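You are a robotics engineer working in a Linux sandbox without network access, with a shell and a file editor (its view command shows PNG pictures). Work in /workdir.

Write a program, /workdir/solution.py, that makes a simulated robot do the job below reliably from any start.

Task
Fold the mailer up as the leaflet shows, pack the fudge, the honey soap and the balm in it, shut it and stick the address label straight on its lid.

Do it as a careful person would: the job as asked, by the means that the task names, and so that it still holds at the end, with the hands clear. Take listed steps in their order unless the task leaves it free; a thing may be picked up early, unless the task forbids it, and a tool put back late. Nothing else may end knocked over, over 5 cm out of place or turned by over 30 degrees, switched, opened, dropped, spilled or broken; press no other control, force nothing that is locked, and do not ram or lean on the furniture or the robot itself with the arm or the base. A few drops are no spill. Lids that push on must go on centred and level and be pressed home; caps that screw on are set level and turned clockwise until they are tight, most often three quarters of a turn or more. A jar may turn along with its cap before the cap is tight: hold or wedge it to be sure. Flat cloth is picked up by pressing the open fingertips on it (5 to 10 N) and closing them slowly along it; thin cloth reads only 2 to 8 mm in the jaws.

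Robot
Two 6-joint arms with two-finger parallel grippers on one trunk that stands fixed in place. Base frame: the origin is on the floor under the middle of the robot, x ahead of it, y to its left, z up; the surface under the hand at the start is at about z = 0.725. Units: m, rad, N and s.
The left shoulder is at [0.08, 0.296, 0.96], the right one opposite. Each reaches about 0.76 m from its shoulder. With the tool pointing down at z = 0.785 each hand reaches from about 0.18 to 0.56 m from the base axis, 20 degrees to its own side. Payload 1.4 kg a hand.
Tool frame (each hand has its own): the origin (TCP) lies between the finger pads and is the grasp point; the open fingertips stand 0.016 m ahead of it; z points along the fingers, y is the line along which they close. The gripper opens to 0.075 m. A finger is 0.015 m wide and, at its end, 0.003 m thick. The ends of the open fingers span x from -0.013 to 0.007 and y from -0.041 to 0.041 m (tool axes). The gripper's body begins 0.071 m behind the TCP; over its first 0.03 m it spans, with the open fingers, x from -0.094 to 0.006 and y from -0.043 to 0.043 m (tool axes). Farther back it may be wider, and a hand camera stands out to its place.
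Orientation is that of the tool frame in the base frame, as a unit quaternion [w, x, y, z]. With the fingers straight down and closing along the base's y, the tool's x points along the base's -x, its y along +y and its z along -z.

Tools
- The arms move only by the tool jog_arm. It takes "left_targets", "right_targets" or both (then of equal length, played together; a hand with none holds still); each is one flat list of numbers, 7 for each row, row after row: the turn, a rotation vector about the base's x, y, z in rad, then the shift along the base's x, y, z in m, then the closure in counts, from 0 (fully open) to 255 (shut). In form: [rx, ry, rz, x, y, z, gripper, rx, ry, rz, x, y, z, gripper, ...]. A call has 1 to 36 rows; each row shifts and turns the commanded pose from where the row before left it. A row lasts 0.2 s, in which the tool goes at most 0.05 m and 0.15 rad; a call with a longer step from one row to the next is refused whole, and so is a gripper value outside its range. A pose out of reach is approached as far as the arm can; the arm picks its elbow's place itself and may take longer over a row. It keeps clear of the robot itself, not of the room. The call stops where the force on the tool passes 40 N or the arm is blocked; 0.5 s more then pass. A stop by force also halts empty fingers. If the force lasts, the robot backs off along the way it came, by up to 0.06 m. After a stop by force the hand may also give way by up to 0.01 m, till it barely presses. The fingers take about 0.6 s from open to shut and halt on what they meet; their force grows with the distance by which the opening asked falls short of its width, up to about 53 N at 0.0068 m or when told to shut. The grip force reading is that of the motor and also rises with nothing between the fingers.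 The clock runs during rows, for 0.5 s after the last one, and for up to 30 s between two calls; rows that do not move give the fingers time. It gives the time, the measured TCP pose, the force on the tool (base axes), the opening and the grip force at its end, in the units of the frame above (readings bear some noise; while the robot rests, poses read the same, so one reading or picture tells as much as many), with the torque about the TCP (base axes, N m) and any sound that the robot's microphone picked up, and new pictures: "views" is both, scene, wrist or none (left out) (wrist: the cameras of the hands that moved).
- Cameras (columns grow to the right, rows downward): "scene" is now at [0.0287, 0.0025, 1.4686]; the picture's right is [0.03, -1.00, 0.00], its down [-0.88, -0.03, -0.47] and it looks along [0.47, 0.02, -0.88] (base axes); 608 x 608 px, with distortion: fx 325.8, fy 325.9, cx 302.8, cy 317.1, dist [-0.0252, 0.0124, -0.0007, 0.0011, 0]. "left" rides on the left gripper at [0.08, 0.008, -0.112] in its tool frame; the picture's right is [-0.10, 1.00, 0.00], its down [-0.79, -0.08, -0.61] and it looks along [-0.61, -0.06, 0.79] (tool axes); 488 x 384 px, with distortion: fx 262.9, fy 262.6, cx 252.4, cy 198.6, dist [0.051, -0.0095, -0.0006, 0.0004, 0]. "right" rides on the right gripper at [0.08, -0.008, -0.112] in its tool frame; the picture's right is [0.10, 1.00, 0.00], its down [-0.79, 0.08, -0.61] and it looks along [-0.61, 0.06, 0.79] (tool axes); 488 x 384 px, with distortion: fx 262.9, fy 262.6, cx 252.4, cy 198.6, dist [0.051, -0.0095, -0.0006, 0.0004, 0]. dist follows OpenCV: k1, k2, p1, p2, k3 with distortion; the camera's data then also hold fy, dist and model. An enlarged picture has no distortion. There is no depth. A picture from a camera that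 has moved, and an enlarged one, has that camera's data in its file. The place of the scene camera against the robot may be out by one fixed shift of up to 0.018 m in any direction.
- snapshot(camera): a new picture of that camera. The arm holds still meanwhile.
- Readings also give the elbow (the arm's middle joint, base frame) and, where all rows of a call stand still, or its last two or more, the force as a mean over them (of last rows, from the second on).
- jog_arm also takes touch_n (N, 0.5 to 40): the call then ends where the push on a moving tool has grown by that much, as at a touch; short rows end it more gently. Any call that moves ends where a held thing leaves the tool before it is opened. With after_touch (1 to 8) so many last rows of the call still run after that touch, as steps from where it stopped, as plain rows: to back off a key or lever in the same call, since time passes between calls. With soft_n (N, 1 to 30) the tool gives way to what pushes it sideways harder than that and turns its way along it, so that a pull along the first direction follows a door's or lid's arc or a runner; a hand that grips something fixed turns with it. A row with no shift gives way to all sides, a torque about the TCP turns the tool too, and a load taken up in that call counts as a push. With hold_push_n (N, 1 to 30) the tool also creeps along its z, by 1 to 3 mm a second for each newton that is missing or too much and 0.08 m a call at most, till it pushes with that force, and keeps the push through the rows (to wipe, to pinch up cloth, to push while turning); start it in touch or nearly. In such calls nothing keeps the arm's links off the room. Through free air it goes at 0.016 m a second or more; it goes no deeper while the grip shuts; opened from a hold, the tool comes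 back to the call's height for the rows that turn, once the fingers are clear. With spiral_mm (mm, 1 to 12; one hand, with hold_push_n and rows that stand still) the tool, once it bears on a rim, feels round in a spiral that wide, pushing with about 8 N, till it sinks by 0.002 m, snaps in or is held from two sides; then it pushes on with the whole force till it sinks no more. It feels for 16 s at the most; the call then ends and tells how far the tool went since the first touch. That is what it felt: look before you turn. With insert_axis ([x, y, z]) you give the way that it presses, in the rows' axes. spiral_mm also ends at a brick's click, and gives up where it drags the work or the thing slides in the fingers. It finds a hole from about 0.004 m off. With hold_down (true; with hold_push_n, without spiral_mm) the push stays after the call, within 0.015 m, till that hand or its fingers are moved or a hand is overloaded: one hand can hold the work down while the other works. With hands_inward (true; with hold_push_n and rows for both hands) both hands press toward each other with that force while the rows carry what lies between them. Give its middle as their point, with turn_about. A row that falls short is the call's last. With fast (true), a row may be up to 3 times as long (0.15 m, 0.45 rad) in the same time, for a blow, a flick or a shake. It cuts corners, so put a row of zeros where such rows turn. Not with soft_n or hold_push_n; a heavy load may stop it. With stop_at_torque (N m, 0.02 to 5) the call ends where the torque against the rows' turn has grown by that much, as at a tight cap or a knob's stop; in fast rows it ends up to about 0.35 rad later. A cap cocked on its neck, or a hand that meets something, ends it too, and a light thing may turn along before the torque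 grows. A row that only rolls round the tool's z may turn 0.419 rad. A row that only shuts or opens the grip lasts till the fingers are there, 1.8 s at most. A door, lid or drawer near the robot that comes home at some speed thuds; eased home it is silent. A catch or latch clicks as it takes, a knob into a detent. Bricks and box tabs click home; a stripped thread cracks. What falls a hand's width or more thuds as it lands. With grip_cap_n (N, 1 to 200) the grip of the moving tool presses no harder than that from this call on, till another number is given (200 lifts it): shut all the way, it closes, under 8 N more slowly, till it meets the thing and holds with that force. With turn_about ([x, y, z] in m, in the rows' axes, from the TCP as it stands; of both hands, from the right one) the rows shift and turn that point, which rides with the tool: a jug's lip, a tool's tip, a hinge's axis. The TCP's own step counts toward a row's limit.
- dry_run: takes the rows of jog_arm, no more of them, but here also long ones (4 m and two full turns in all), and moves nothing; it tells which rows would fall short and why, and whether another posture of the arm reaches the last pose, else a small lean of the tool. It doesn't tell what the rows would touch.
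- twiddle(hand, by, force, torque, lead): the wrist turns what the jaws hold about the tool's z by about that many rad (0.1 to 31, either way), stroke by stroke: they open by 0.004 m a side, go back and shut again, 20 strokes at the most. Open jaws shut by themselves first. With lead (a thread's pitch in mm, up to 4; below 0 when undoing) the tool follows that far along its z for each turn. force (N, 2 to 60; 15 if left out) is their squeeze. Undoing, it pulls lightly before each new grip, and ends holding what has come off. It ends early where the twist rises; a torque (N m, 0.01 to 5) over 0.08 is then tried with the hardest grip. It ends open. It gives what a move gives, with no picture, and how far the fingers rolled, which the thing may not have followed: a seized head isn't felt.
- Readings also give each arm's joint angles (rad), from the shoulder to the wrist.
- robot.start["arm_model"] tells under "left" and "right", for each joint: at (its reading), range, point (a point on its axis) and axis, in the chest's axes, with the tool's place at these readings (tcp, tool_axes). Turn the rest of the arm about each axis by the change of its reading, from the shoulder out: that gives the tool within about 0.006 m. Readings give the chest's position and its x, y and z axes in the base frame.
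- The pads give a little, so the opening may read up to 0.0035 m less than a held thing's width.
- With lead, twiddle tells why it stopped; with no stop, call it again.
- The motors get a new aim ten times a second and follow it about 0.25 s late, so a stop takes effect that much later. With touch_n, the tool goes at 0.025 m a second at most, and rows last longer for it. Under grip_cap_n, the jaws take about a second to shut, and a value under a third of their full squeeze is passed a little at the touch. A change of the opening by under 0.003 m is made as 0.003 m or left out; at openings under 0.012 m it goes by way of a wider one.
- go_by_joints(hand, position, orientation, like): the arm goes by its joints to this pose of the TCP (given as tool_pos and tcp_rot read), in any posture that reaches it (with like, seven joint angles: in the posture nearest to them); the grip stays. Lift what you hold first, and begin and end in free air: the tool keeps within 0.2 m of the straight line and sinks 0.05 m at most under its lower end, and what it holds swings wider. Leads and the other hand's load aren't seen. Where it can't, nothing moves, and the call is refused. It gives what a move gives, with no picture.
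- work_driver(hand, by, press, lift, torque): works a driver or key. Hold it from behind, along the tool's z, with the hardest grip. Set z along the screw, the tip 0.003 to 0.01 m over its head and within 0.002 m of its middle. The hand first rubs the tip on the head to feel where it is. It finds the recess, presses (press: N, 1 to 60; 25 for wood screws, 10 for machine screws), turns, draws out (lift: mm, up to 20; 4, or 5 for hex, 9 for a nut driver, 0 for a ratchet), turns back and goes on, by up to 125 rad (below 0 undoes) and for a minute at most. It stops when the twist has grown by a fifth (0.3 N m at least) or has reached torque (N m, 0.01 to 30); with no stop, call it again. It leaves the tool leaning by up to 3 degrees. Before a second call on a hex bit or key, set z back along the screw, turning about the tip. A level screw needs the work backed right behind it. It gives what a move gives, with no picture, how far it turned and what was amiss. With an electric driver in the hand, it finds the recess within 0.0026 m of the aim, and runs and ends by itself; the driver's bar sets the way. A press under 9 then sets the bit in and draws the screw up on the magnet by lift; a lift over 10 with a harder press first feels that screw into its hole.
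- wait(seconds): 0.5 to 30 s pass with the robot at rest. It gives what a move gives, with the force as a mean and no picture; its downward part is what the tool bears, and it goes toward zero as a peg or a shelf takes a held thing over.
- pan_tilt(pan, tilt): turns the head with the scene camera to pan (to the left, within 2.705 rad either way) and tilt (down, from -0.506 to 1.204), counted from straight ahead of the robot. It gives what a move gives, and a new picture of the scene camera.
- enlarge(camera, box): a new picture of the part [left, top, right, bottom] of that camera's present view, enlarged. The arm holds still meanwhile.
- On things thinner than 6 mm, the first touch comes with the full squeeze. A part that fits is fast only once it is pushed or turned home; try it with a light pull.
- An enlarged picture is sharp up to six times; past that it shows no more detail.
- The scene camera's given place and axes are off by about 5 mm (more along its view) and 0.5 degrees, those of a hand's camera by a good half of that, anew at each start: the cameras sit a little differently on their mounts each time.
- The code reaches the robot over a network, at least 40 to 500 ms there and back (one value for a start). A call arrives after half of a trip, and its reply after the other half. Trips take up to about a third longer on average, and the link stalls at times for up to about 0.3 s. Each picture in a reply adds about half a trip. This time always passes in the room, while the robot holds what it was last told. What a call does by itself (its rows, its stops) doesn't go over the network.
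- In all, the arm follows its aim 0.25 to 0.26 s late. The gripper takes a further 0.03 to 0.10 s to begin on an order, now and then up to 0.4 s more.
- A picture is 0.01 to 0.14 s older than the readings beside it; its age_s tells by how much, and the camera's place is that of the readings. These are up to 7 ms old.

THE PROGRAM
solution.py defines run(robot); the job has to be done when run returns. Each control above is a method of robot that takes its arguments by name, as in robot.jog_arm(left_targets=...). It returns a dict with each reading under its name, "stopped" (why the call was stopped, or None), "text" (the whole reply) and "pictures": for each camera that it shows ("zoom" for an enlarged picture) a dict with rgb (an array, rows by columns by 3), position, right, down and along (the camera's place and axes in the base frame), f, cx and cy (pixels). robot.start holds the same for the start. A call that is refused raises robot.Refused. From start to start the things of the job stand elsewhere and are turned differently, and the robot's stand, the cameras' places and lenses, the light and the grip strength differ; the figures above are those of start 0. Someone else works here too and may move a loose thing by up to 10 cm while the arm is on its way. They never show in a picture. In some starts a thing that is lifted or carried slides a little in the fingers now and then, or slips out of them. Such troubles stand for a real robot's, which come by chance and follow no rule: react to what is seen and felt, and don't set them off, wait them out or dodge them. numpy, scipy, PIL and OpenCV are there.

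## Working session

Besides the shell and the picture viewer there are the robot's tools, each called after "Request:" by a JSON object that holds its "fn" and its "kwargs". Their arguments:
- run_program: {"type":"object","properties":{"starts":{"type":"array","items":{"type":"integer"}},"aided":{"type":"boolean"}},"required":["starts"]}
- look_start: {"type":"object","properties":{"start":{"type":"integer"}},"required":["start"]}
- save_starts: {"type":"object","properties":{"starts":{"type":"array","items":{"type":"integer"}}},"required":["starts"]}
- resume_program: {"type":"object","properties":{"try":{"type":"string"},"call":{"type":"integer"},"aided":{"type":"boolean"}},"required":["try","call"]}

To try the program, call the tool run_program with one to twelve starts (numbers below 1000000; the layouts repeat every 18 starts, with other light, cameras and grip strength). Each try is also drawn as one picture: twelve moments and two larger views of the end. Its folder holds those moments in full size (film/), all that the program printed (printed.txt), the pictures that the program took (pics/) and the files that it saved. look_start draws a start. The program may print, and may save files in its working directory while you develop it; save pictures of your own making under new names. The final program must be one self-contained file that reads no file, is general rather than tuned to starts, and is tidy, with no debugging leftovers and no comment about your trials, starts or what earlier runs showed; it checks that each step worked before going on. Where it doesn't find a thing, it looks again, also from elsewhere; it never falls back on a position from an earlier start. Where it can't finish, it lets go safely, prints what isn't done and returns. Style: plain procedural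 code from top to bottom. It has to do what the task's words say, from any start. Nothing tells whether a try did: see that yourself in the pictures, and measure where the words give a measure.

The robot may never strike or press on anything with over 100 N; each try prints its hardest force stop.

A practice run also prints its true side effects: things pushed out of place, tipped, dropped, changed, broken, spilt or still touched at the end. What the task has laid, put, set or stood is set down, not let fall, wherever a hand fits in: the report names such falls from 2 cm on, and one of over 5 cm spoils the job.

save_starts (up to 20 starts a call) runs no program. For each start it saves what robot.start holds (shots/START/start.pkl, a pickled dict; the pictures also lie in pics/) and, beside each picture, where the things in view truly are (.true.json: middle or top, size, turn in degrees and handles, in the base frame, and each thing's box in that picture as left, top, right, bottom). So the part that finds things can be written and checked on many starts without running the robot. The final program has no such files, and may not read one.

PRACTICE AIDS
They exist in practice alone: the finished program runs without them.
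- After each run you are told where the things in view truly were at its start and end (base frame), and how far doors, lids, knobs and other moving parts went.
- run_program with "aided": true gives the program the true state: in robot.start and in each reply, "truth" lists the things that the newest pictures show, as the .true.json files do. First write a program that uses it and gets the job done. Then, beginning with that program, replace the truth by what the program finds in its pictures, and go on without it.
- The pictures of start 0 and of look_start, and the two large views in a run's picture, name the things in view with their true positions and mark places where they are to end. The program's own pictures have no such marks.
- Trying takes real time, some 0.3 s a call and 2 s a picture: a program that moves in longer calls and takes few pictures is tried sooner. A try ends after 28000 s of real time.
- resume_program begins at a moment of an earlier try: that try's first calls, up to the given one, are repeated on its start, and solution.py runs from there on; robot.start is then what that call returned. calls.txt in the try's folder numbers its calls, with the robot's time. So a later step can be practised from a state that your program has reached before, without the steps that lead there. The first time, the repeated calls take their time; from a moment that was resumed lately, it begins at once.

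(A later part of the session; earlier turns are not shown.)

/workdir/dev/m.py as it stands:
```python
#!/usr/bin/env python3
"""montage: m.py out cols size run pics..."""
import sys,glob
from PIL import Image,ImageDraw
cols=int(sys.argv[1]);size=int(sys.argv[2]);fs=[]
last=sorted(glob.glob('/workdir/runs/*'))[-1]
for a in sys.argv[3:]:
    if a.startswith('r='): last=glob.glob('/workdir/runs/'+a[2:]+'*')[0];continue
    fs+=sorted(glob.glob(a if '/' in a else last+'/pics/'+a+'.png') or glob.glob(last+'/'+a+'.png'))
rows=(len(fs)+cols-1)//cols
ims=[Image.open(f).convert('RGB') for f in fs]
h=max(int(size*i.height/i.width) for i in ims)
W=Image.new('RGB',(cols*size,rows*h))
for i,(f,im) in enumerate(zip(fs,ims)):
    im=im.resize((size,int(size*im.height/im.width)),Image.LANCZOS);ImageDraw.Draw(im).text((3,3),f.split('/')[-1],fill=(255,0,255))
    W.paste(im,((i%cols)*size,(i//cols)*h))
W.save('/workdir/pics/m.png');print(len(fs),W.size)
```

Request:
{"fn": "run_program", "kwargs": {"starts": [32,34,35,20,45,48], "aided": true}}

```text
start 32: the program ran to its end; ended at 1294 s after 706 calls; force stops 0; side effects: none; picture: runs/129_start32/film.png
truly, at the start (base frame, m): mailer middle [0.449, -0.126, 0.726], turned -76.0 degrees; fudge middle [0.533, 0.338, 0.734], turned -161.0 degrees; mailer inside top [0.453, -0.125, 0.728], turned -76.0 degrees; honey soap middle [0.599, 0.114, 0.734], turned -142.0 degrees; balm middle [0.445, 0.208, 0.734], turned 59.0 degrees; address label middle [0.586, -0.429, 0.8], turned -75.0 degrees; mailer front wall middle [0.364, -0.147, 0.726], turned to 0.0 degrees (shut 90.0, open 0.0); mailer left inner wall middle [0.402, 0.063, 0.726], turned to 0.0 degrees (shut 90.0, open 0.0); mailer left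 front ear middle [0.337, -0.035, 0.726], turned to -0.0 degrees (shut 90.0, open 0.0); mailer right front ear middle [0.393, -0.258, 0.726], turned to -0.0 degrees (shut 90.0, open 0.0); mailer left wall top middle [0.41, 0.029, 0.726], turned to 0.0 degrees (shut 90.0, open 0.0); mailer left outer wall middle [0.419, -0.004, 0.726], turned to -0.0 degrees (shut 90.0, open 0.0); mailer right outer wall middle [0.48, -0.247, 0.726], turned to -0.0 degrees (shut 90.0, open 0.0); mailer back wall middle [0.535, -0.104, 0.726], turned to -0.0 degrees (shut 90.0, open 0.0); mailer right wall top middle [0.488, -0.281, 0.726], turned to 0.0 degrees (shut 90.0, open 0.0); mailer left back ear middle [0.505, 0.007, 0.726], turned to 0.0 degrees (shut 90.0, open 0.0)
truly, at the end (base frame, m): mailer middle [0.394, -0.026, 0.726], turned -94.0 degrees; balm middle [0.405, 0.024, 0.737], turned -34.0 degrees; address label middle [0.394, -0.045, 0.789], turned -93.0 degrees; label feeder middle [0.625, -0.418, 0.762], turned -75.0 degrees; mailer right wall top middle [0.387, -0.116, 0.789], turned to 92.0 degrees (shut 90.0, open 0.0); mailer right front ear middle [0.356, -0.113, 0.757], turned to 89.5 degrees (shut 90.0, open 0.0); mailer right outer wall middle [0.387, -0.119, 0.758], turned to 89.6 degrees (shut 90.0, open 0.0); mailer right inner wall middle [0.388, -0.112, 0.758], turned to 87.3 degrees (shut 90.0, open 0.0)
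truly, parts that move: mailer front wall turns from 90 (shut) to 0 (open) degrees: 0 at the start, 0 to 137 on the way, 89.3 at the end; mailer left inner wall turns from 90 (shut) to 0 (open) degrees: 0 at the start, 0 to 104.2 on the way, 90.7 at the end; mailer left front ear turns from 90 (shut) to 0 (open) degrees: -0 at the start, -4.4 to 148.8 on the way, 89.5 at the end; mailer right front ear turns from 90 (shut) to 0 (open) degrees: -0 at the start, -4.4 to 148 on the way, 89.5 at the end; mailer left wall top turns from 90 (shut) to 0 (open) degrees: 0 at the start, 0 to 99 on the way, 88.7 at the end; mailer left outer wall turns from 90 (shut) to 0 (open) degrees: -0 at the start, -0.1 to 90.5 on the way, 89.6 at the end; mailer right outer wall turns from 90 (shut) to 0 (open) degrees: -0 at the start, -0 to 90.4 on the way, 89.6 at the end; mailer back wall turns from 90 (shut) to 0 (open) degrees: -0 at the start, -0.1 to 152.6 on the way, 91 at the end
ALL DONE

start 34: the program ran to its end; ended at 1341 s after 718 calls; force stops 0; side effects: none; picture: runs/129_start34/film.png
truly, at the start (base frame, m): mailer middle [0.351, -0.007, 0.726], turned -115.0 degrees; fudge middle [0.506, 0.278, 0.734], turned 34.0 degrees; mailer inside top [0.355, -0.008, 0.728], turned -115.0 degrees; honey soap middle [0.253, 0.307, 0.734], turned 83.0 degrees; balm middle [0.331, 0.482, 0.734], turned 98.0 degrees; address label middle [0.371, -0.367, 0.8], turned -74.0 degrees; mailer right outer wall middle [0.298, -0.12, 0.726], turned to -0.0 degrees (shut 90.0, open 0.0); mailer right back ear middle [0.38, -0.148, 0.726], turned to 0.0 degrees (shut 90.0, open 0.0); mailer right wall top middle [0.283, -0.151, 0.726], turned to 0.0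 degrees (shut 90.0, open 0.0); mailer left inner wall middle [0.434, 0.169, 0.726], turned to 0.0 degrees (shut 90.0, open 0.0); mailer right front ear middle [0.224, -0.074, 0.726], turned to -0.0 degrees (shut 90.0, open 0.0); mailer back wall middle [0.431, -0.044, 0.726], turned to -0.0 degrees (shut 90.0, open 0.0); mailer right inner wall middle [0.268, -0.182, 0.726], turned to 0.0 degrees (shut 90.0, open 0.0); mailer left wall top middle [0.419, 0.138, 0.726], turned to 0.0 degrees (shut 90.0, open 0.0); mailer front wall middle [0.272, 0.031, 0.726], turned to 0.0 degrees (shut 90.0, open 0.0); mailer left front ear middle [0.322, 0.134, 0.726], turned to -0.0 degrees (shut 90.0, open 0.0)
truly, at the end (base frame, m): mailer middle [0.387, -0.058, 0.726], turned -83.0 degrees; balm middle [0.388, -0.008, 0.737], turned 16.0 degrees; address label middle [0.336, -0.374, 0.77], turned -58.0 degrees; label feeder middle [0.41, -0.356, 0.762], turned -74.0 degrees; mailer right wall top middle [0.399, -0.147, 0.789], turned to 90.7 degrees (shut 90.0, open 0.0); mailer right outer wall middle [0.399, -0.151, 0.758], turned to 89.6 degrees (shut 90.0, open 0.0); mailer right inner wall middle [0.398, -0.144, 0.758], turned to 88.6 degrees (shut 90.0, open 0.0); mailer right lid wing middle [0.398, -0.137, 0.764], turned to 94.3 degrees (shut 90.0, open 0.0)
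truly, parts that move: mailer right outer wall turns from 90 (shut) to 0 (open) degrees: -0 at the start, -0.1 to 90.4 on the way, 89.6 at the end; mailer right back ear turns from 90 (shut) to 0 (open) degrees: 0 at the start, -27.5 to 149.2 on the way, 89.5 at the end; mailer right wall top turns from 90 (shut) to 0 (open) degrees: 0 at the start, 0 to 99.4 on the way, 90.7 at the end; mailer left inner wall turns from 90 (shut) to 0 (open) degrees: 0 at the start, 0 to 112.6 on the way, 91.4 at the end; mailer right front ear turns from 90 (shut) to 0 (open) degrees: -0 at the start, -13.5 to 149.6 on the way, 89.5 at the end; mailer back wall turns from 90 (shut) to 0 (open) degrees: -0 at the start, -0.1 to 152.6 on the way, 91.2 at the end; mailer right inner wall turns from 90 (shut) to 0 (open) degrees: 0 at the start, -0.1 to 107.7 on the way, 88.6 at the end; mailer left wall top turns from 90 (shut) to 0 (open) degrees: 0 at the start, 0 to 98.7 on the way, 88 at the end
FAILED stick the label on the hand holds no label
FAILED stick the label on the label is not where it was seen
FAILED stick the label on the label is not where it was seen
FAILED stick the label on the label is not where it was seen
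GAVE UP label stick the label on

start 35: the program ran to its end; ended at 1184 s after 661 calls; force stops 0; side effects: none; picture: runs/129_start35/film.png
truly, at the start (base frame, m): mailer middle [0.371, 0.065, 0.726], turned -106.0 degrees; fudge middle [0.63, 0.26, 0.734], turned 62.0 degrees; mailer inside top [0.375, 0.064, 0.728], turned -106.0 degrees; honey soap middle [0.499, 0.432, 0.734], turned 93.0 degrees; balm middle [0.287, 0.353, 0.734], turned 31.0 degrees; address label middle [0.368, -0.361, 0.8], turned -88.0 degrees; label feeder middle [0.408, -0.36, 0.762], turned -88.0 degrees; mailer left front ear middle [0.32, 0.2, 0.726], turned to -0.0 degrees (shut 90.0, open 0.0); mailer left wall top middle [0.416, 0.219, 0.726], turned to 0.0 degrees (shut 90.0, open 0.0); mailer left inner wall middle [0.425, 0.252, 0.726], turned to 0.0 degrees (shut 90.0, open 0.0); mailer left outer wall middle [0.406, 0.185, 0.726], turned to -0.0 degrees (shut 90.0, open 0.0); mailer front wall middle [0.287, 0.09, 0.726], turned to 0.0 degrees (shut 90.0, open 0.0); mailer left back ear middle [0.487, 0.152, 0.726], turned to 0.0 degrees (shut 90.0, open 0.0); mailer right inner wall middle [0.317, -0.121, 0.726], turned to 0.0 degrees (shut 90.0, open 0.0); mailer back wall middle [0.456, 0.041, 0.726], turned to -0.0 degrees (shut 90.0, open 0.0); mailer right front ear middle [0.256, -0.021, 0.726], turned to -0.0 degrees (shut 90.0, open 0.0)
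truly, at the end (base frame, m): mailer middle [0.41, 0.011, 0.726], turned -86.0 degrees; balm middle [0.412, 0.06, 0.737], turned -113.0 degrees; address label middle [0.416, -0.013, 0.789], turned -87.0 degrees; label feeder middle [0.408, -0.36, 0.762], turned -88.0 degrees; mailer left wall top middle [0.403, 0.101, 0.79], turned to 90.0 degrees (shut 90.0, open 0.0)
truly, parts that move: mailer left front ear turns from 90 (shut) to 0 (open) degrees: -0 at the start, -5.3 to 149.7 on the way, 89.5 at the end; mailer left wall top turns from 90 (shut) to 0 (open) degrees: 0 at the start, 0 to 97.3 on the way, 90 at the end; mailer left inner wall turns from 90 (shut) to 0 (open) degrees: 0 at the start, -0.1 to 107.4 on the way, 89.4 at the end; mailer left outer wall turns from 90 (shut) to 0 (open) degrees: -0 at the start, -0 to 90.4 on the way, 89.6 at the end; mailer front wall turns from 90 (shut) to 0 (open) degrees: 0 at the start, 0 to 137.5 on the way, 89.4 at the end; mailer left back ear turns from 90 (shut) to 0 (open) degrees: 0 at the start, -43.4 to 150.5 on the way, 89.5 at the end; mailer right inner wall turns from 90 (shut) to 0 (open) degrees: 0 at the start, -0.1 to 109.2 on the way, 87.5 at the end; mailer back wall turns from 90 (shut) to 0 (open) degrees: -0 at the start, -0.1 to 152.6 on the way, 91 at the end
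ALL DONE

start 20: the program ran to its end; ended at 1161 s after 700 calls; force stops 0; side effects: none; picture: runs/129_start20/film.png
truly, at the start (base frame, m): mailer middle [0.371, -0.03, 0.726], turned -70.0 degrees; fudge middle [0.318, 0.319, 0.734], turned 156.0 degrees; mailer inside top [0.375, -0.029, 0.728], turned -70.0 degrees; honey soap middle [0.419, 0.416, 0.734], turned 41.0 degrees; balm middle [0.516, 0.304, 0.734], turned -77.0 degrees; address label middle [0.325, -0.293, 0.8], turned -122.0 degrees; mailer front wall middle [0.289, -0.06, 0.726], turned to 0.0 degrees (shut 90.0, open 0.0); mailer left front ear middle [0.251, 0.048, 0.726], turned to -0.0 degrees (shut 90.0, open 0.0); mailer left outer wall middle [0.329, 0.087, 0.726], turned to -0.0 degrees (shut 90.0, open 0.0); mailer right front ear middle [0.329, -0.168, 0.726], turned to -0.0 degrees (shut 90.0, open 0.0); mailer left wall top middle [0.317, 0.12, 0.726], turned to 0.0 degrees (shut 90.0, open 0.0); mailer right outer wall middle [0.414, -0.148, 0.726], turned to -0.0 degrees (shut 90.0, open 0.0); mailer back wall middle [0.454, 0.0, 0.726], turned to -0.0 degrees (shut 90.0, open 0.0); mailer left inner wall middle [0.305, 0.152, 0.726], turned to 0.0 degrees (shut 90.0, open 0.0); mailer left back ear middle [0.414, 0.107, 0.726], turned to 0.0 degrees (shut 90.0, open 0.0); mailer right wall top middle [0.426, -0.181, 0.726], turned to 0.0 degrees (shut 90.0, open 0.0)
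truly, at the end (base frame, m): mailer middle [0.374, 0.032, 0.726], turned -93.0 degrees; balm middle [0.384, 0.08, 0.737], turned -122.0 degrees; address label middle [0.376, 0.009, 0.79], turned -93.0 degrees; label feeder middle [0.359, -0.315, 0.762], turned -122.0 degrees; mailer left wall top middle [0.379, 0.122, 0.79], turned to 89.3 degrees (shut 90.0, open 0.0); mailer left front ear middle [0.348, 0.123, 0.757], turned to 89.5 degrees (shut 90.0, open 0.0); mailer left outer wall middle [0.379, 0.125, 0.758], turned to 89.6 degrees (shut 90.0, open 0.0); mailer left inner wall middle [0.379, 0.118, 0.759], turned to 90.1 degrees (shut 90.0, open 0.0); mailer left lid wing middle [0.38, 0.111, 0.764], turned to 95.5 degrees (shut 90.0, open 0.0)
truly, parts that move: mailer front wall turns from 90 (shut) to 0 (open) degrees: 0 at the start, 0 to 140.1 on the way, 89.3 at the end; mailer left front ear turns from 90 (shut) to 0 (open) degrees: -0 at the start, -10.8 to 149.5 on the way, 89.5 at the end; mailer left outer wall turns from 90 (shut) to 0 (open) degrees: -0 at the start, -0 to 90.5 on the way, 89.6 at the end; mailer right front ear turns from 90 (shut) to 0 (open) degrees: -0 at the start, -10.8 to 147.6 on the way, 89.5 at the end; mailer left wall top turns from 90 (shut) to 0 (open) degrees: 0 at the start, 0 to 98.8 on the way, 89.3 at the end; mailer right outer wall turns from 90 (shut) to 0 (open) degrees: -0 at the start, -0 to 90.4 on the way, 89.6 at the end; mailer back wall turns from 90 (shut) to 0 (open) degrees: -0 at the start, -0.1 to 152.7 on the way, 91.1 at the end; mailer left inner wall turns from 90 (shut) to 0 (open) degrees: 0 at the start, 0 to 111.7 on the way, 90.1 at the end
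ALL DONE

start 45: the program ran to its end; ended at 1478 s after 808 calls; force stops 0; side effects: none; picture: runs/129_start45/film.png
truly, at the start (base frame, m): mailer middle [0.238, 0.126, 0.726], turned -107.0 degrees; fudge middle [0.485, 0.291, 0.734], turned -143.0 degrees; mailer inside top [0.242, 0.125, 0.728], turned -107.0 degrees; honey soap middle [0.392, 0.468, 0.734], turned -57.0 degrees; balm middle [0.295, 0.441, 0.734], turned 144.0 degrees; address label middle [0.39, -0.19, 0.8], turned -124.0 degrees; mailer right back ear middle [0.288, -0.009, 0.726], turned to 0.0 degrees (shut 90.0, open 0.0); mailer right outer wall middle [0.202, 0.007, 0.726], turned to -0.0 degrees (shut 90.0, open 0.0); mailer right wall top middle [0.192, -0.027, 0.726], turned to 0.0 degrees (shut 90.0, open 0.0); mailer left inner wall middle [0.294, 0.312, 0.726], turned to 0.0 degrees (shut 90.0, open 0.0); mailer back wall middle [0.322, 0.101, 0.726], turned to -0.0 degrees (shut 90.0, open 0.0); mailer right lid wing middle [0.375, -0.025, 0.726], turned to 0.0 degrees (shut 90.0, open 0.0); mailer right inner wall middle [0.182, -0.06, 0.726], turned to 0.0 degrees (shut 90.0, open 0.0); mailer left wall top middle [0.284, 0.279, 0.726], turned to 0.0 degrees (shut 90.0, open 0.0); mailer lid middle [0.405, 0.076, 0.726], turned to -0.0 degrees (shut 90.0, open 0.0); mailer left outer wall middle [0.274, 0.246, 0.726], turned to -0.0 degrees (shut 90.0, open 0.0)
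truly, at the end (base frame, m): mailer middle [0.383, -0.016, 0.726], turned -92.0 degrees; balm middle [0.393, 0.034, 0.737], turned 21.0 degrees; address label middle [0.386, -0.038, 0.79], turned -91.0 degrees; label feeder middle [0.423, -0.212, 0.762], turned -124.0 degrees; mailer right wall top middle [0.38, -0.106, 0.789], turned to 92.3 degrees (shut 90.0, open 0.0)
truly, parts that move: mailer right back ear turns from 90 (shut) to 0 (open) degrees: 0 at the start, -24.1 to 148 on the way, 89.5 at the end; mailer right outer wall turns from 90 (shut) to 0 (open) degrees: -0 at the start, -0 to 90.4 on the way, 89.6 at the end; mailer right wall top turns from 90 (shut) to 0 (open) degrees: 0 at the start, -0.2 to 99.4 on the way, 92.3 at the end; mailer left inner wall turns from 90 (shut) to 0 (open) degrees: 0 at the start, 0 to 114.7 on the way, 95.6 at the end; mailer back wall turns from 90 (shut) to 0 (open) degrees: -0 at the start, -0.1 to 151.2 on the way, 91.1 at the end; mailer right lid wing turns from 90 (shut) to 0 (open) degrees: 0 at the start, -3.9 to 158.8 on the way, 92.9 at the end; mailer right inner wall turns from 90 (shut) to 0 (open) degrees: 0 at the start, 0 to 108.8 on the way, 87 at the end; mailer left wall top turns from 90 (shut) to 0 (open) degrees: 0 at the start, -0.3 to 95 on the way, 83.7 at the end
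FAILED pack the honey soap stopped in row 5 (left hand): the held thing left the tool; the commanded pose is now the measured o
ALL DONE

start 48: the program ran to its end; ended at 1330 s after 703 calls; force stops 0; side effects: none; picture: runs/129_start48/film.png
truly, at the start (base frame, m): mailer middle [0.326, -0.001, 0.726], turned -81.0 degrees; fudge middle [0.499, 0.432, 0.734], turned 77.0 degrees; mailer inside top [0.33, 0.0, 0.728], turned -81.0 degrees; honey soap middle [0.437, 0.315, 0.734], turned 29.0 degrees; balm middle [0.325, 0.306, 0.734], turned -103.0 degrees; address label middle [0.389, -0.358, 0.8], turned -53.0 degrees; mailer front wall middle [0.24, -0.014, 0.726], turned to -0.0 degrees (shut 90.0, open 0.0); mailer right front ear middle [0.258, -0.128, 0.726], turned to -0.0 degrees (shut 90.0, open 0.0); mailer right outer wall middle [0.345, -0.124, 0.726], turned to -0.0 degrees (shut 90.0, open 0.0); mailer back wall middle [0.413, 0.013, 0.726], turned to -0.0 degrees (shut 90.0, open 0.0); mailer left front ear middle [0.223, 0.1, 0.726], turned to -0.0 degrees (shut 90.0, open 0.0); mailer right wall top middle [0.351, -0.159, 0.726], turned to 0.0 degrees (shut 90.0, open 0.0); mailer left outer wall middle [0.307, 0.123, 0.726], turned to -0.0 degrees (shut 90.0, open 0.0); mailer right back ear middle [0.43, -0.101, 0.726], turned to 0.0 degrees (shut 90.0, open 0.0); mailer right inner wall middle [0.356, -0.193, 0.726], turned to 0.0 degrees (shut 90.0, open 0.0); mailer left wall top middle [0.302, 0.157, 0.726], turned to 0.0 degrees (shut 90.0, open 0.0)
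truly, at the end (base frame, m): mailer middle [0.422, 0.001, 0.726], turned -87.0 degrees; balm middle [0.424, 0.05, 0.737], turned -159.0 degrees; address label middle [0.423, -0.024, 0.789], turned -89.0 degrees; label feeder middle [0.421, -0.334, 0.762], turned -53.0 degrees
truly, parts that move: mailer front wall turns from 90 (shut) to 0 (open) degrees: -0 at the start, -0 to 138.6 on the way, 89.4 at the end; mailer right front ear turns from 90 (shut) to 0 (open) degrees: -0 at the start, -7.6 to 150.9 on the way, 89.5 at the end; mailer right outer wall turns from 90 (shut) to 0 (open) degrees: -0 at the start, -0.1 to 90.4 on the way, 89.6 at the end; mailer back wall turns from 90 (shut) to 0 (open) degrees: -0 at the start, -0.1 to 152.8 on the way, 91 at the end; mailer left front ear turns from 90 (shut) to 0 (open) degrees: -0 at the start, -7.6 to 149 on the way, 89.5 at the end; mailer right wall top turns from 90 (shut) to 0 (open) degrees: 0 at the start, 0 to 99.4 on the way, 91.7 at the end; mailer left outer wall turns from 90 (shut) to 0 (open) degrees: -0 at the start, -0 to 90.4 on the way, 89.6 at the end; mailer right back ear turns from 90 (shut) to 0 (open) degrees: 0 at the start, -27.9 to 147.5 on the way, 89.5 at the end
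ALL DONE
```

```bash
cd /workdir; grep -n -A60 "MARK shut" runs/129_start34/log.txt | cut -c1-220 | head -40; ls runs/129_start34/*.png; python dev/m.py 3 500 r=129_start34 lab_around lab_lifted failed_label0 label_hover failed_label1
```

```text
328:cpu 39.5 MARK shut call 619 t 1195.8
329-   found label [ 380.3 -373.9] 17 0.95
330-   hover label 0.71 [-6.1 -2.5  8.1] 0.0 (30, 1) 40 45
331-   found label [ 380.3 -373.9] 16 0.95
332-   hover label 0.7 [-6.1 -3.1  7.5] 0.6 (30, 1) 40 45
333-   LAB 631 around [-3.7 -0.3  2.2] 33.6 (array([ -55.6, -305.5,   89.5]), 9, 44, [0.784, 0.845])
334-   LAB 634 lifted [ 0.6 -1.  -1.3] 0.0 (array([ -89.1, -307.4,   45.5]), 25, 62, [0.725, 0.816])
335-   look 0.0001 False
336-Could not stick the label on: the hand holds no label.
337-T 639  box[387, -58, 726],-83,0 B=91 F=89 Lfe=90 Li=91 Lw=94 Lo=90 Lt=88 L=91 Ri=89 Ro=90 Rt=91 T=89
338-   look 0.0 False
339-  SEEN stock [389.6 -65.9] 8.2 lw=98 l=100 rw=98
340-T 645  box[387, -58, 726],-83,0 Rfe=90 Ri=89 Rw=94 Ro=90 Rt=91
341-   on lid 0.0 [0. 0.] 60.0
342-   found label [ 336.7 -369. ] -63 0.28
343-   hover label 0.03 [ 2.5  0.1 -2.7] 0.6 (-30, -1) 40 45
344-   found label [ 336.7 -369. ] -63 0.28
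345-   hover label 0.03 [ 2.2  0.  -1. ] 0.0 (-30, -1) 40 45
346-   found label [ 336.7 -369. ] -63 0.28
347-   hover label 0.03 [-0.3 -0.   1. ] 0.6 (-30, -1) 40 45
348-   found label [ 336.7 -369. ] -63 0.28
349-   hover label 0.03 [ 1.8  0.4 -0.6] 0.0 (-30, -1) 40 45
350-Could not stick the label on: the label is not where it was seen.
351-T 667  box[387, -58, 726],-83,0 Rfe=90 Ri=89 Rw=94 Ro=90 Rt=91
352-   look 0.0 False
353-  SEEN stock [389.6 -65.9] 8.2 lw=98 l=102 rw=98
354-T 669  box[387, -58, 726],-83,0 Rfe=90 Ri=89 Rw=94 Ro=90 Rt=91
355-   on lid 0.0 [0. 0.] 60.0
356-   found label [ 336.7 -369. ] -63 0.28
357-   hover label 0.04 [ 2.6  0.  -1.2] 0.0 (-30, -1) 40 45
358-   found label [ 336.7 -369. ] -63 0.28
359-   hover label 0.03 [1. 0. 0.] 0.0 (-30, -1) 40 45
360-   found label [ 336.7 -369. ] -63 0.28
361-   hover label 0.03 [ 1.6 -0.1 -1.3] 6.0 (-30, -1) 40 45
362-   found label [ 336.7 -369. ] -63 0.28
363-   hover label 0.07 [-2.7  3.2  0.4] 15.6 (-30, -1) 40 45
364-Could not stick the label on: the label is not where it was seen.
365-T 691  box[387, -58, 726],-83,0 Rfe=90 Ri=89 Rw=94 Ro=90 Rt=91
366-   look 0.0001 False
367-  SEEN stock [389.6 -65.8] 8.3 lw=98 l=103 rw=98
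runs/129_start34/failed_label.png
runs/129_start34/failed_label0.png
runs/129_start34/failed_label1.png
runs/129_start34/failed_label2.png
runs/129_start34/failed_label3.png
runs/129_start34/film.png
runs/129_start34/lab_around.png
runs/129_start34/lab_lifted.png
runs/129_start34/label_hover.png
runs/129_start34/look402.png
runs/129_start34/under.png
5 (1500, 1000)
```

View /workdir/pics/m.png

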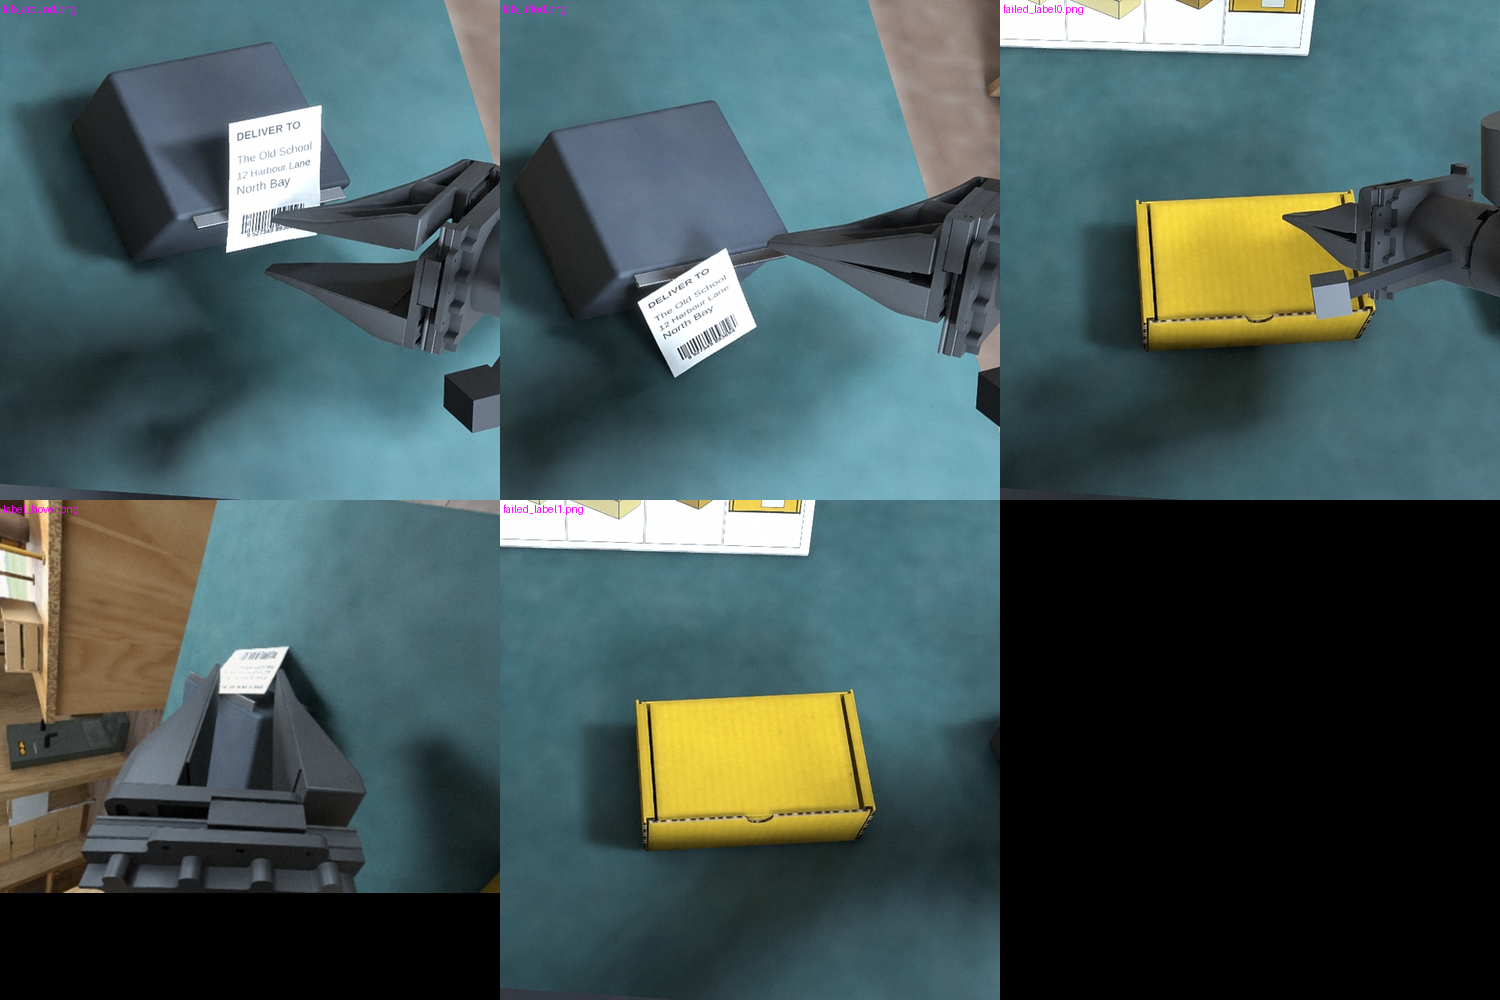

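```bash
cd /workdir && for r in runs/1[0-2]*; do if grep -q "LAB.*around" $r/log.txt 2>/dev/null; then echo "$(basename $r) $(grep -B1 -m1 'LAB.*around' $r/log.txt | tr -s ' \n' ' ' | sed 's/array//; s/hover label//' | cut -c1-170) | $(grep -m1 'slide' $r/log.txt | tr -s ' ' | cut -c1-40)"; fi; done | tail -32; cat src/40_blank.py | sed -n 85,113p
```

```text
100_start0   0.68 [-4.6 -3. 3. ] (-15, -1) 15 30 LAB 580 around [-0.9 0.2 1.5] 18.8 (([ 110. , -329.9, 75.5]), -24, 0, [0.799, 0.801])  | 
110_start5   0.81 [-1.9 -1.7 2.7] (-15, -1) 45 40 LAB 682 around [-0.7 0.6 1. ] 37.6 (([ 61.3, -370.3, 75.5]), -8, 0, [0.799, 0.801])  | 
114_start19   0.64 [-7.8 -3.8 3.8] 0.0 (-15, -1) 15 30 LAB 604 around [-1. 0.6 -0.9] 18.6 (([ 49.6, -325.9, 75.5]), -12, 0, [0.799, 0.801])  | 
114_start22   0.82 [-5. -2.5 4.7] 2.1 (15, -1) 15 35 LAB 626 around [-1.2 -0.1 1.1] 18.4 (([ 187.1, -287.8, 75.5]), 30, 0, [0.799, 0.801])  | 
114_start24   0.53 [-5.1 0.5 3.3] 0.6 (-15, -1) 15 15 LAB 734 around [-3.6 3.8 18.7] 18.5 (([ 64.2, -230.1, 74.5]), -22, 0, [0.798, 0.801])  | 
114_start28   0.71 [-4.1 -2.5 3.5] 0.6 (-15, -1) 15 30 LAB 633 around [-0.8 -0.4 0.5] 18.3 (([ 163.5, -317.4, 75.5]), -17, 0, [0.799, 0.801])  | 
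116_start24   0.79 [-5.4 -4.2 7.1] 0.9 (15, -1) 35 30 LAB 736 around [-0.8 -1.2 1.8] 27.8 (([ 101.7, -233. , 75.5]), -21, 0, [0.798, 0.801])  | 
119_start24   0.79 [-5.2 -4.4 7.4] 0.9 (15, -1) 35 30 LAB 741 around [ 0.2 -0.2 0.4] 27.8 (([ 101.7, -233. , 75.5]), -21, 0, [0.798, 0.801])  | 
120_start33   0.71 [-3.4 -0.5 4.4] 0.6 (30, 1) 45 35 LAB 700 around [-1.9 1.1 2. ] 36.1 (([-157.7, -316.1, 75.5]), 26, 0, [0.798, 0.801])  | 
121_start33   0.71 [-3. -0.6 4. ] 0.3 (30, 1) 45 35 LAB 699 around [ 0.4 -0.7 0.9] 36.1 (([-158.6, -315. , 75.5]), 26, 0, [0.798, 0.801])  |  slide 0.53 [ 2.3 -11.6] -6.0 through 0.
122_start19   0.58 [-5.3 -2.8 2.7] 0.0 (-15, -1) 15 25 LAB 613 around [-1.3 -0.3 0.7] 19.2 (([ -6.1, -261.9, 75.5]), -19, 0, [0.799, 0.801])  |  slide 0.68 [-2.4 -2.6] -0.0 through 0.0
123_start21   0.78 [-6.4 -0.8 6. ] 0.6 (-15, -1) 40 25 LAB 676 around [0.2 1.5 2.1] 32.0 (([ -57.3, -439.1, 75.5]), -27, 0, [0.799, 0.801])  |  slide 0.66 [ 0.6 -2. ] 0.9 through 0.0
123_start25   0.78 [-7.7 -1.5 7.5] 0.0 (15, 1) 15 30 LAB 568 around [ 1.6 -2.6 -2.5] 18.1 (([ 108.1, -432.6, 73.5]), 32, 1, [0.795, 0.801])  |  slide 0.64 [-3. -0.6] 0.6 through 0.0
123_start26   0.83 [-5.8 -5. 6.4] 0.6 (15, -1) 20 35 LAB 652 around [0.7 0.9 2.2] 20.1 (([ 93.7, -264.1, 75.5]), -27, 0, [0.799, 0.801])  |  slide 0.64 [ 6.4 -4. ] -0.0 through 0.0
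123_start29   0.75 [-2.7 -0.7 4.9] 2.1 (15, -1) 20 35 LAB 612 around [-1.2 -0.1 0. ] 20.3 (([ 150.3, -357.4, 75.5]), 16, 0, [0.798, 0.801])  |  slide 0.6 [1.2 1.6] 1.5 through 0.02798
123_start31   0.02 [ 0.9 0.2 -3.2] 3.0 (-30, -1) 15 45 LAB 793 around [-1.6 -1.1 2. ] 20.2 (([ 67.2, -375.9, 75.5]), 16, 0, [0.799, 0.801])  |  slide 0.23 [-31.3 -28.7] -8.1 through 0
129_start20   0.8 [-2.6 -3.8 2.8] 0.6 (-15, -1) 45 40 LAB 635 around [ 0.1 -0.1 -2.5] 37.4 (([ -31.9, -327.1, 75.5]), -29, 0, [0.799, 0.801])  |  slide 0.19 [35.6 2. ] 9.0 through 0.0
129_start32   0.78 [-6. -2.9 5.9] 0.9 (0, -1) 15 35 LAB 650 around [-0.7 0.2 1.6] 18.6 (([ 218.6, -388.7, 75.5]), 19, 0, [0.799, 0.801])  |  slide 0.52 [-7. 0.6] 0.0 through 0.0
129_start34   0.7 [-6.1 -3.1 7.5] 0.6 (30, 1) 40 45 LAB 631 around [-3.7 -0.3 2.2] 33.6 (([ -55.6, -305.5, 89.5]), 9, 44, [0.784, 0.845])  | 
129_start35   0.78 [-5.1 -1.8 6.5] 0.0 (15, 1) 40 25 LAB 607 around [-0.2 -0.2 -1.2] 32.6 (([ -62.2, -365.2, 75.5]), -1, 0, [0.799, 0.801])  |  slide 0.72 [ 3.9 -8.7] -4.5 through 0.2
129_start45   0.87 [-3.9 -4.2 4. ] 0.9 (15, -1) 40 35 LAB 749 around [-0.5 0.1 -1. ] 33.8 (([ 13.1, -173.6, 75.5]), -32, 0, [0.799, 0.801])  |  slide 0.57 [ 5.6 -1.9] -0.9 through 0.0
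129_start48   0.73 [-8.8 -3.6 7.3] 0.6 (30, 1) 25 40 LAB 647 around [ 0.4 -2.1 -1.2] 23.0 (([ -52.5, -351.7, 75.5]), 34, 0, [0.798, 0.801])  |  slide 0.43 [19.6 -8.9] 1.5 through 0.2
    shape = 2 * blank_mask(us, vs) - 1
    card = (view["yellow"] > 0.17).astype(np.float32)
    xs = np.arange(-600, 601, 4.0)
    best = (0.0, None)
    for angle in range(-90, 91, 3):
        frame = shift(400, 0, TABLE) @ turn(Z, angle)
        score = cv2.matchTemplate(from_above(view, card, frame @ shift(0, 0, CARD), xs, xs), shape, cv2.TM_CCORR)
        i, j = np.unravel_index(score.argmax(), score.shape)
        if score[i, j] > best[0]:
            best = (score[i, j], frame @ shift(xs[i] - us[0], xs[j] - vs[0], 0))
    return best[1] if best[0] > 0.6 * (shape > 0).sum() else None


def fit_arm(side):
    """Joint offsets, mount error and camera error that explain the hand camera's views of the blank."""
    arm = S[side]
    spread = np.r_[[0.04] * 6, [0.012] * 3, 25, 25, 6, [0.005] * 3, [2.5] * 3]
    slack = np.diag([0.002] * 3 + [0.6] * 3) ** 2
    weights = [np.linalg.inv(np.linalg.cholesky(2 * np.linalg.inv(H) + slack)) for _, _, H in arm["views"]]

    def misses(error):
        deltas = [inv(T) @ true_eye(arm, q, error) for q, T, _ in arm["views"]]
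        return np.array([W @ np.r_[rotvec(D), D[:3, 3]] for W, D in zip(weights, deltas)])

    trust = np.ones((len(weights), 1))
    for _ in range(3):
        arm["error"], _ = gauss_newton(lambda e: np.r_[(trust * misses(e)).ravel(), e / spread], arm["error"], spread * 1e-3, 2)
        sizes = np.linalg.norm(misses(arm["error"]), axis=1, keepdims=True)
        trust = 1 / np.sqrt(1 + (sizes / 5) ** 2)
```

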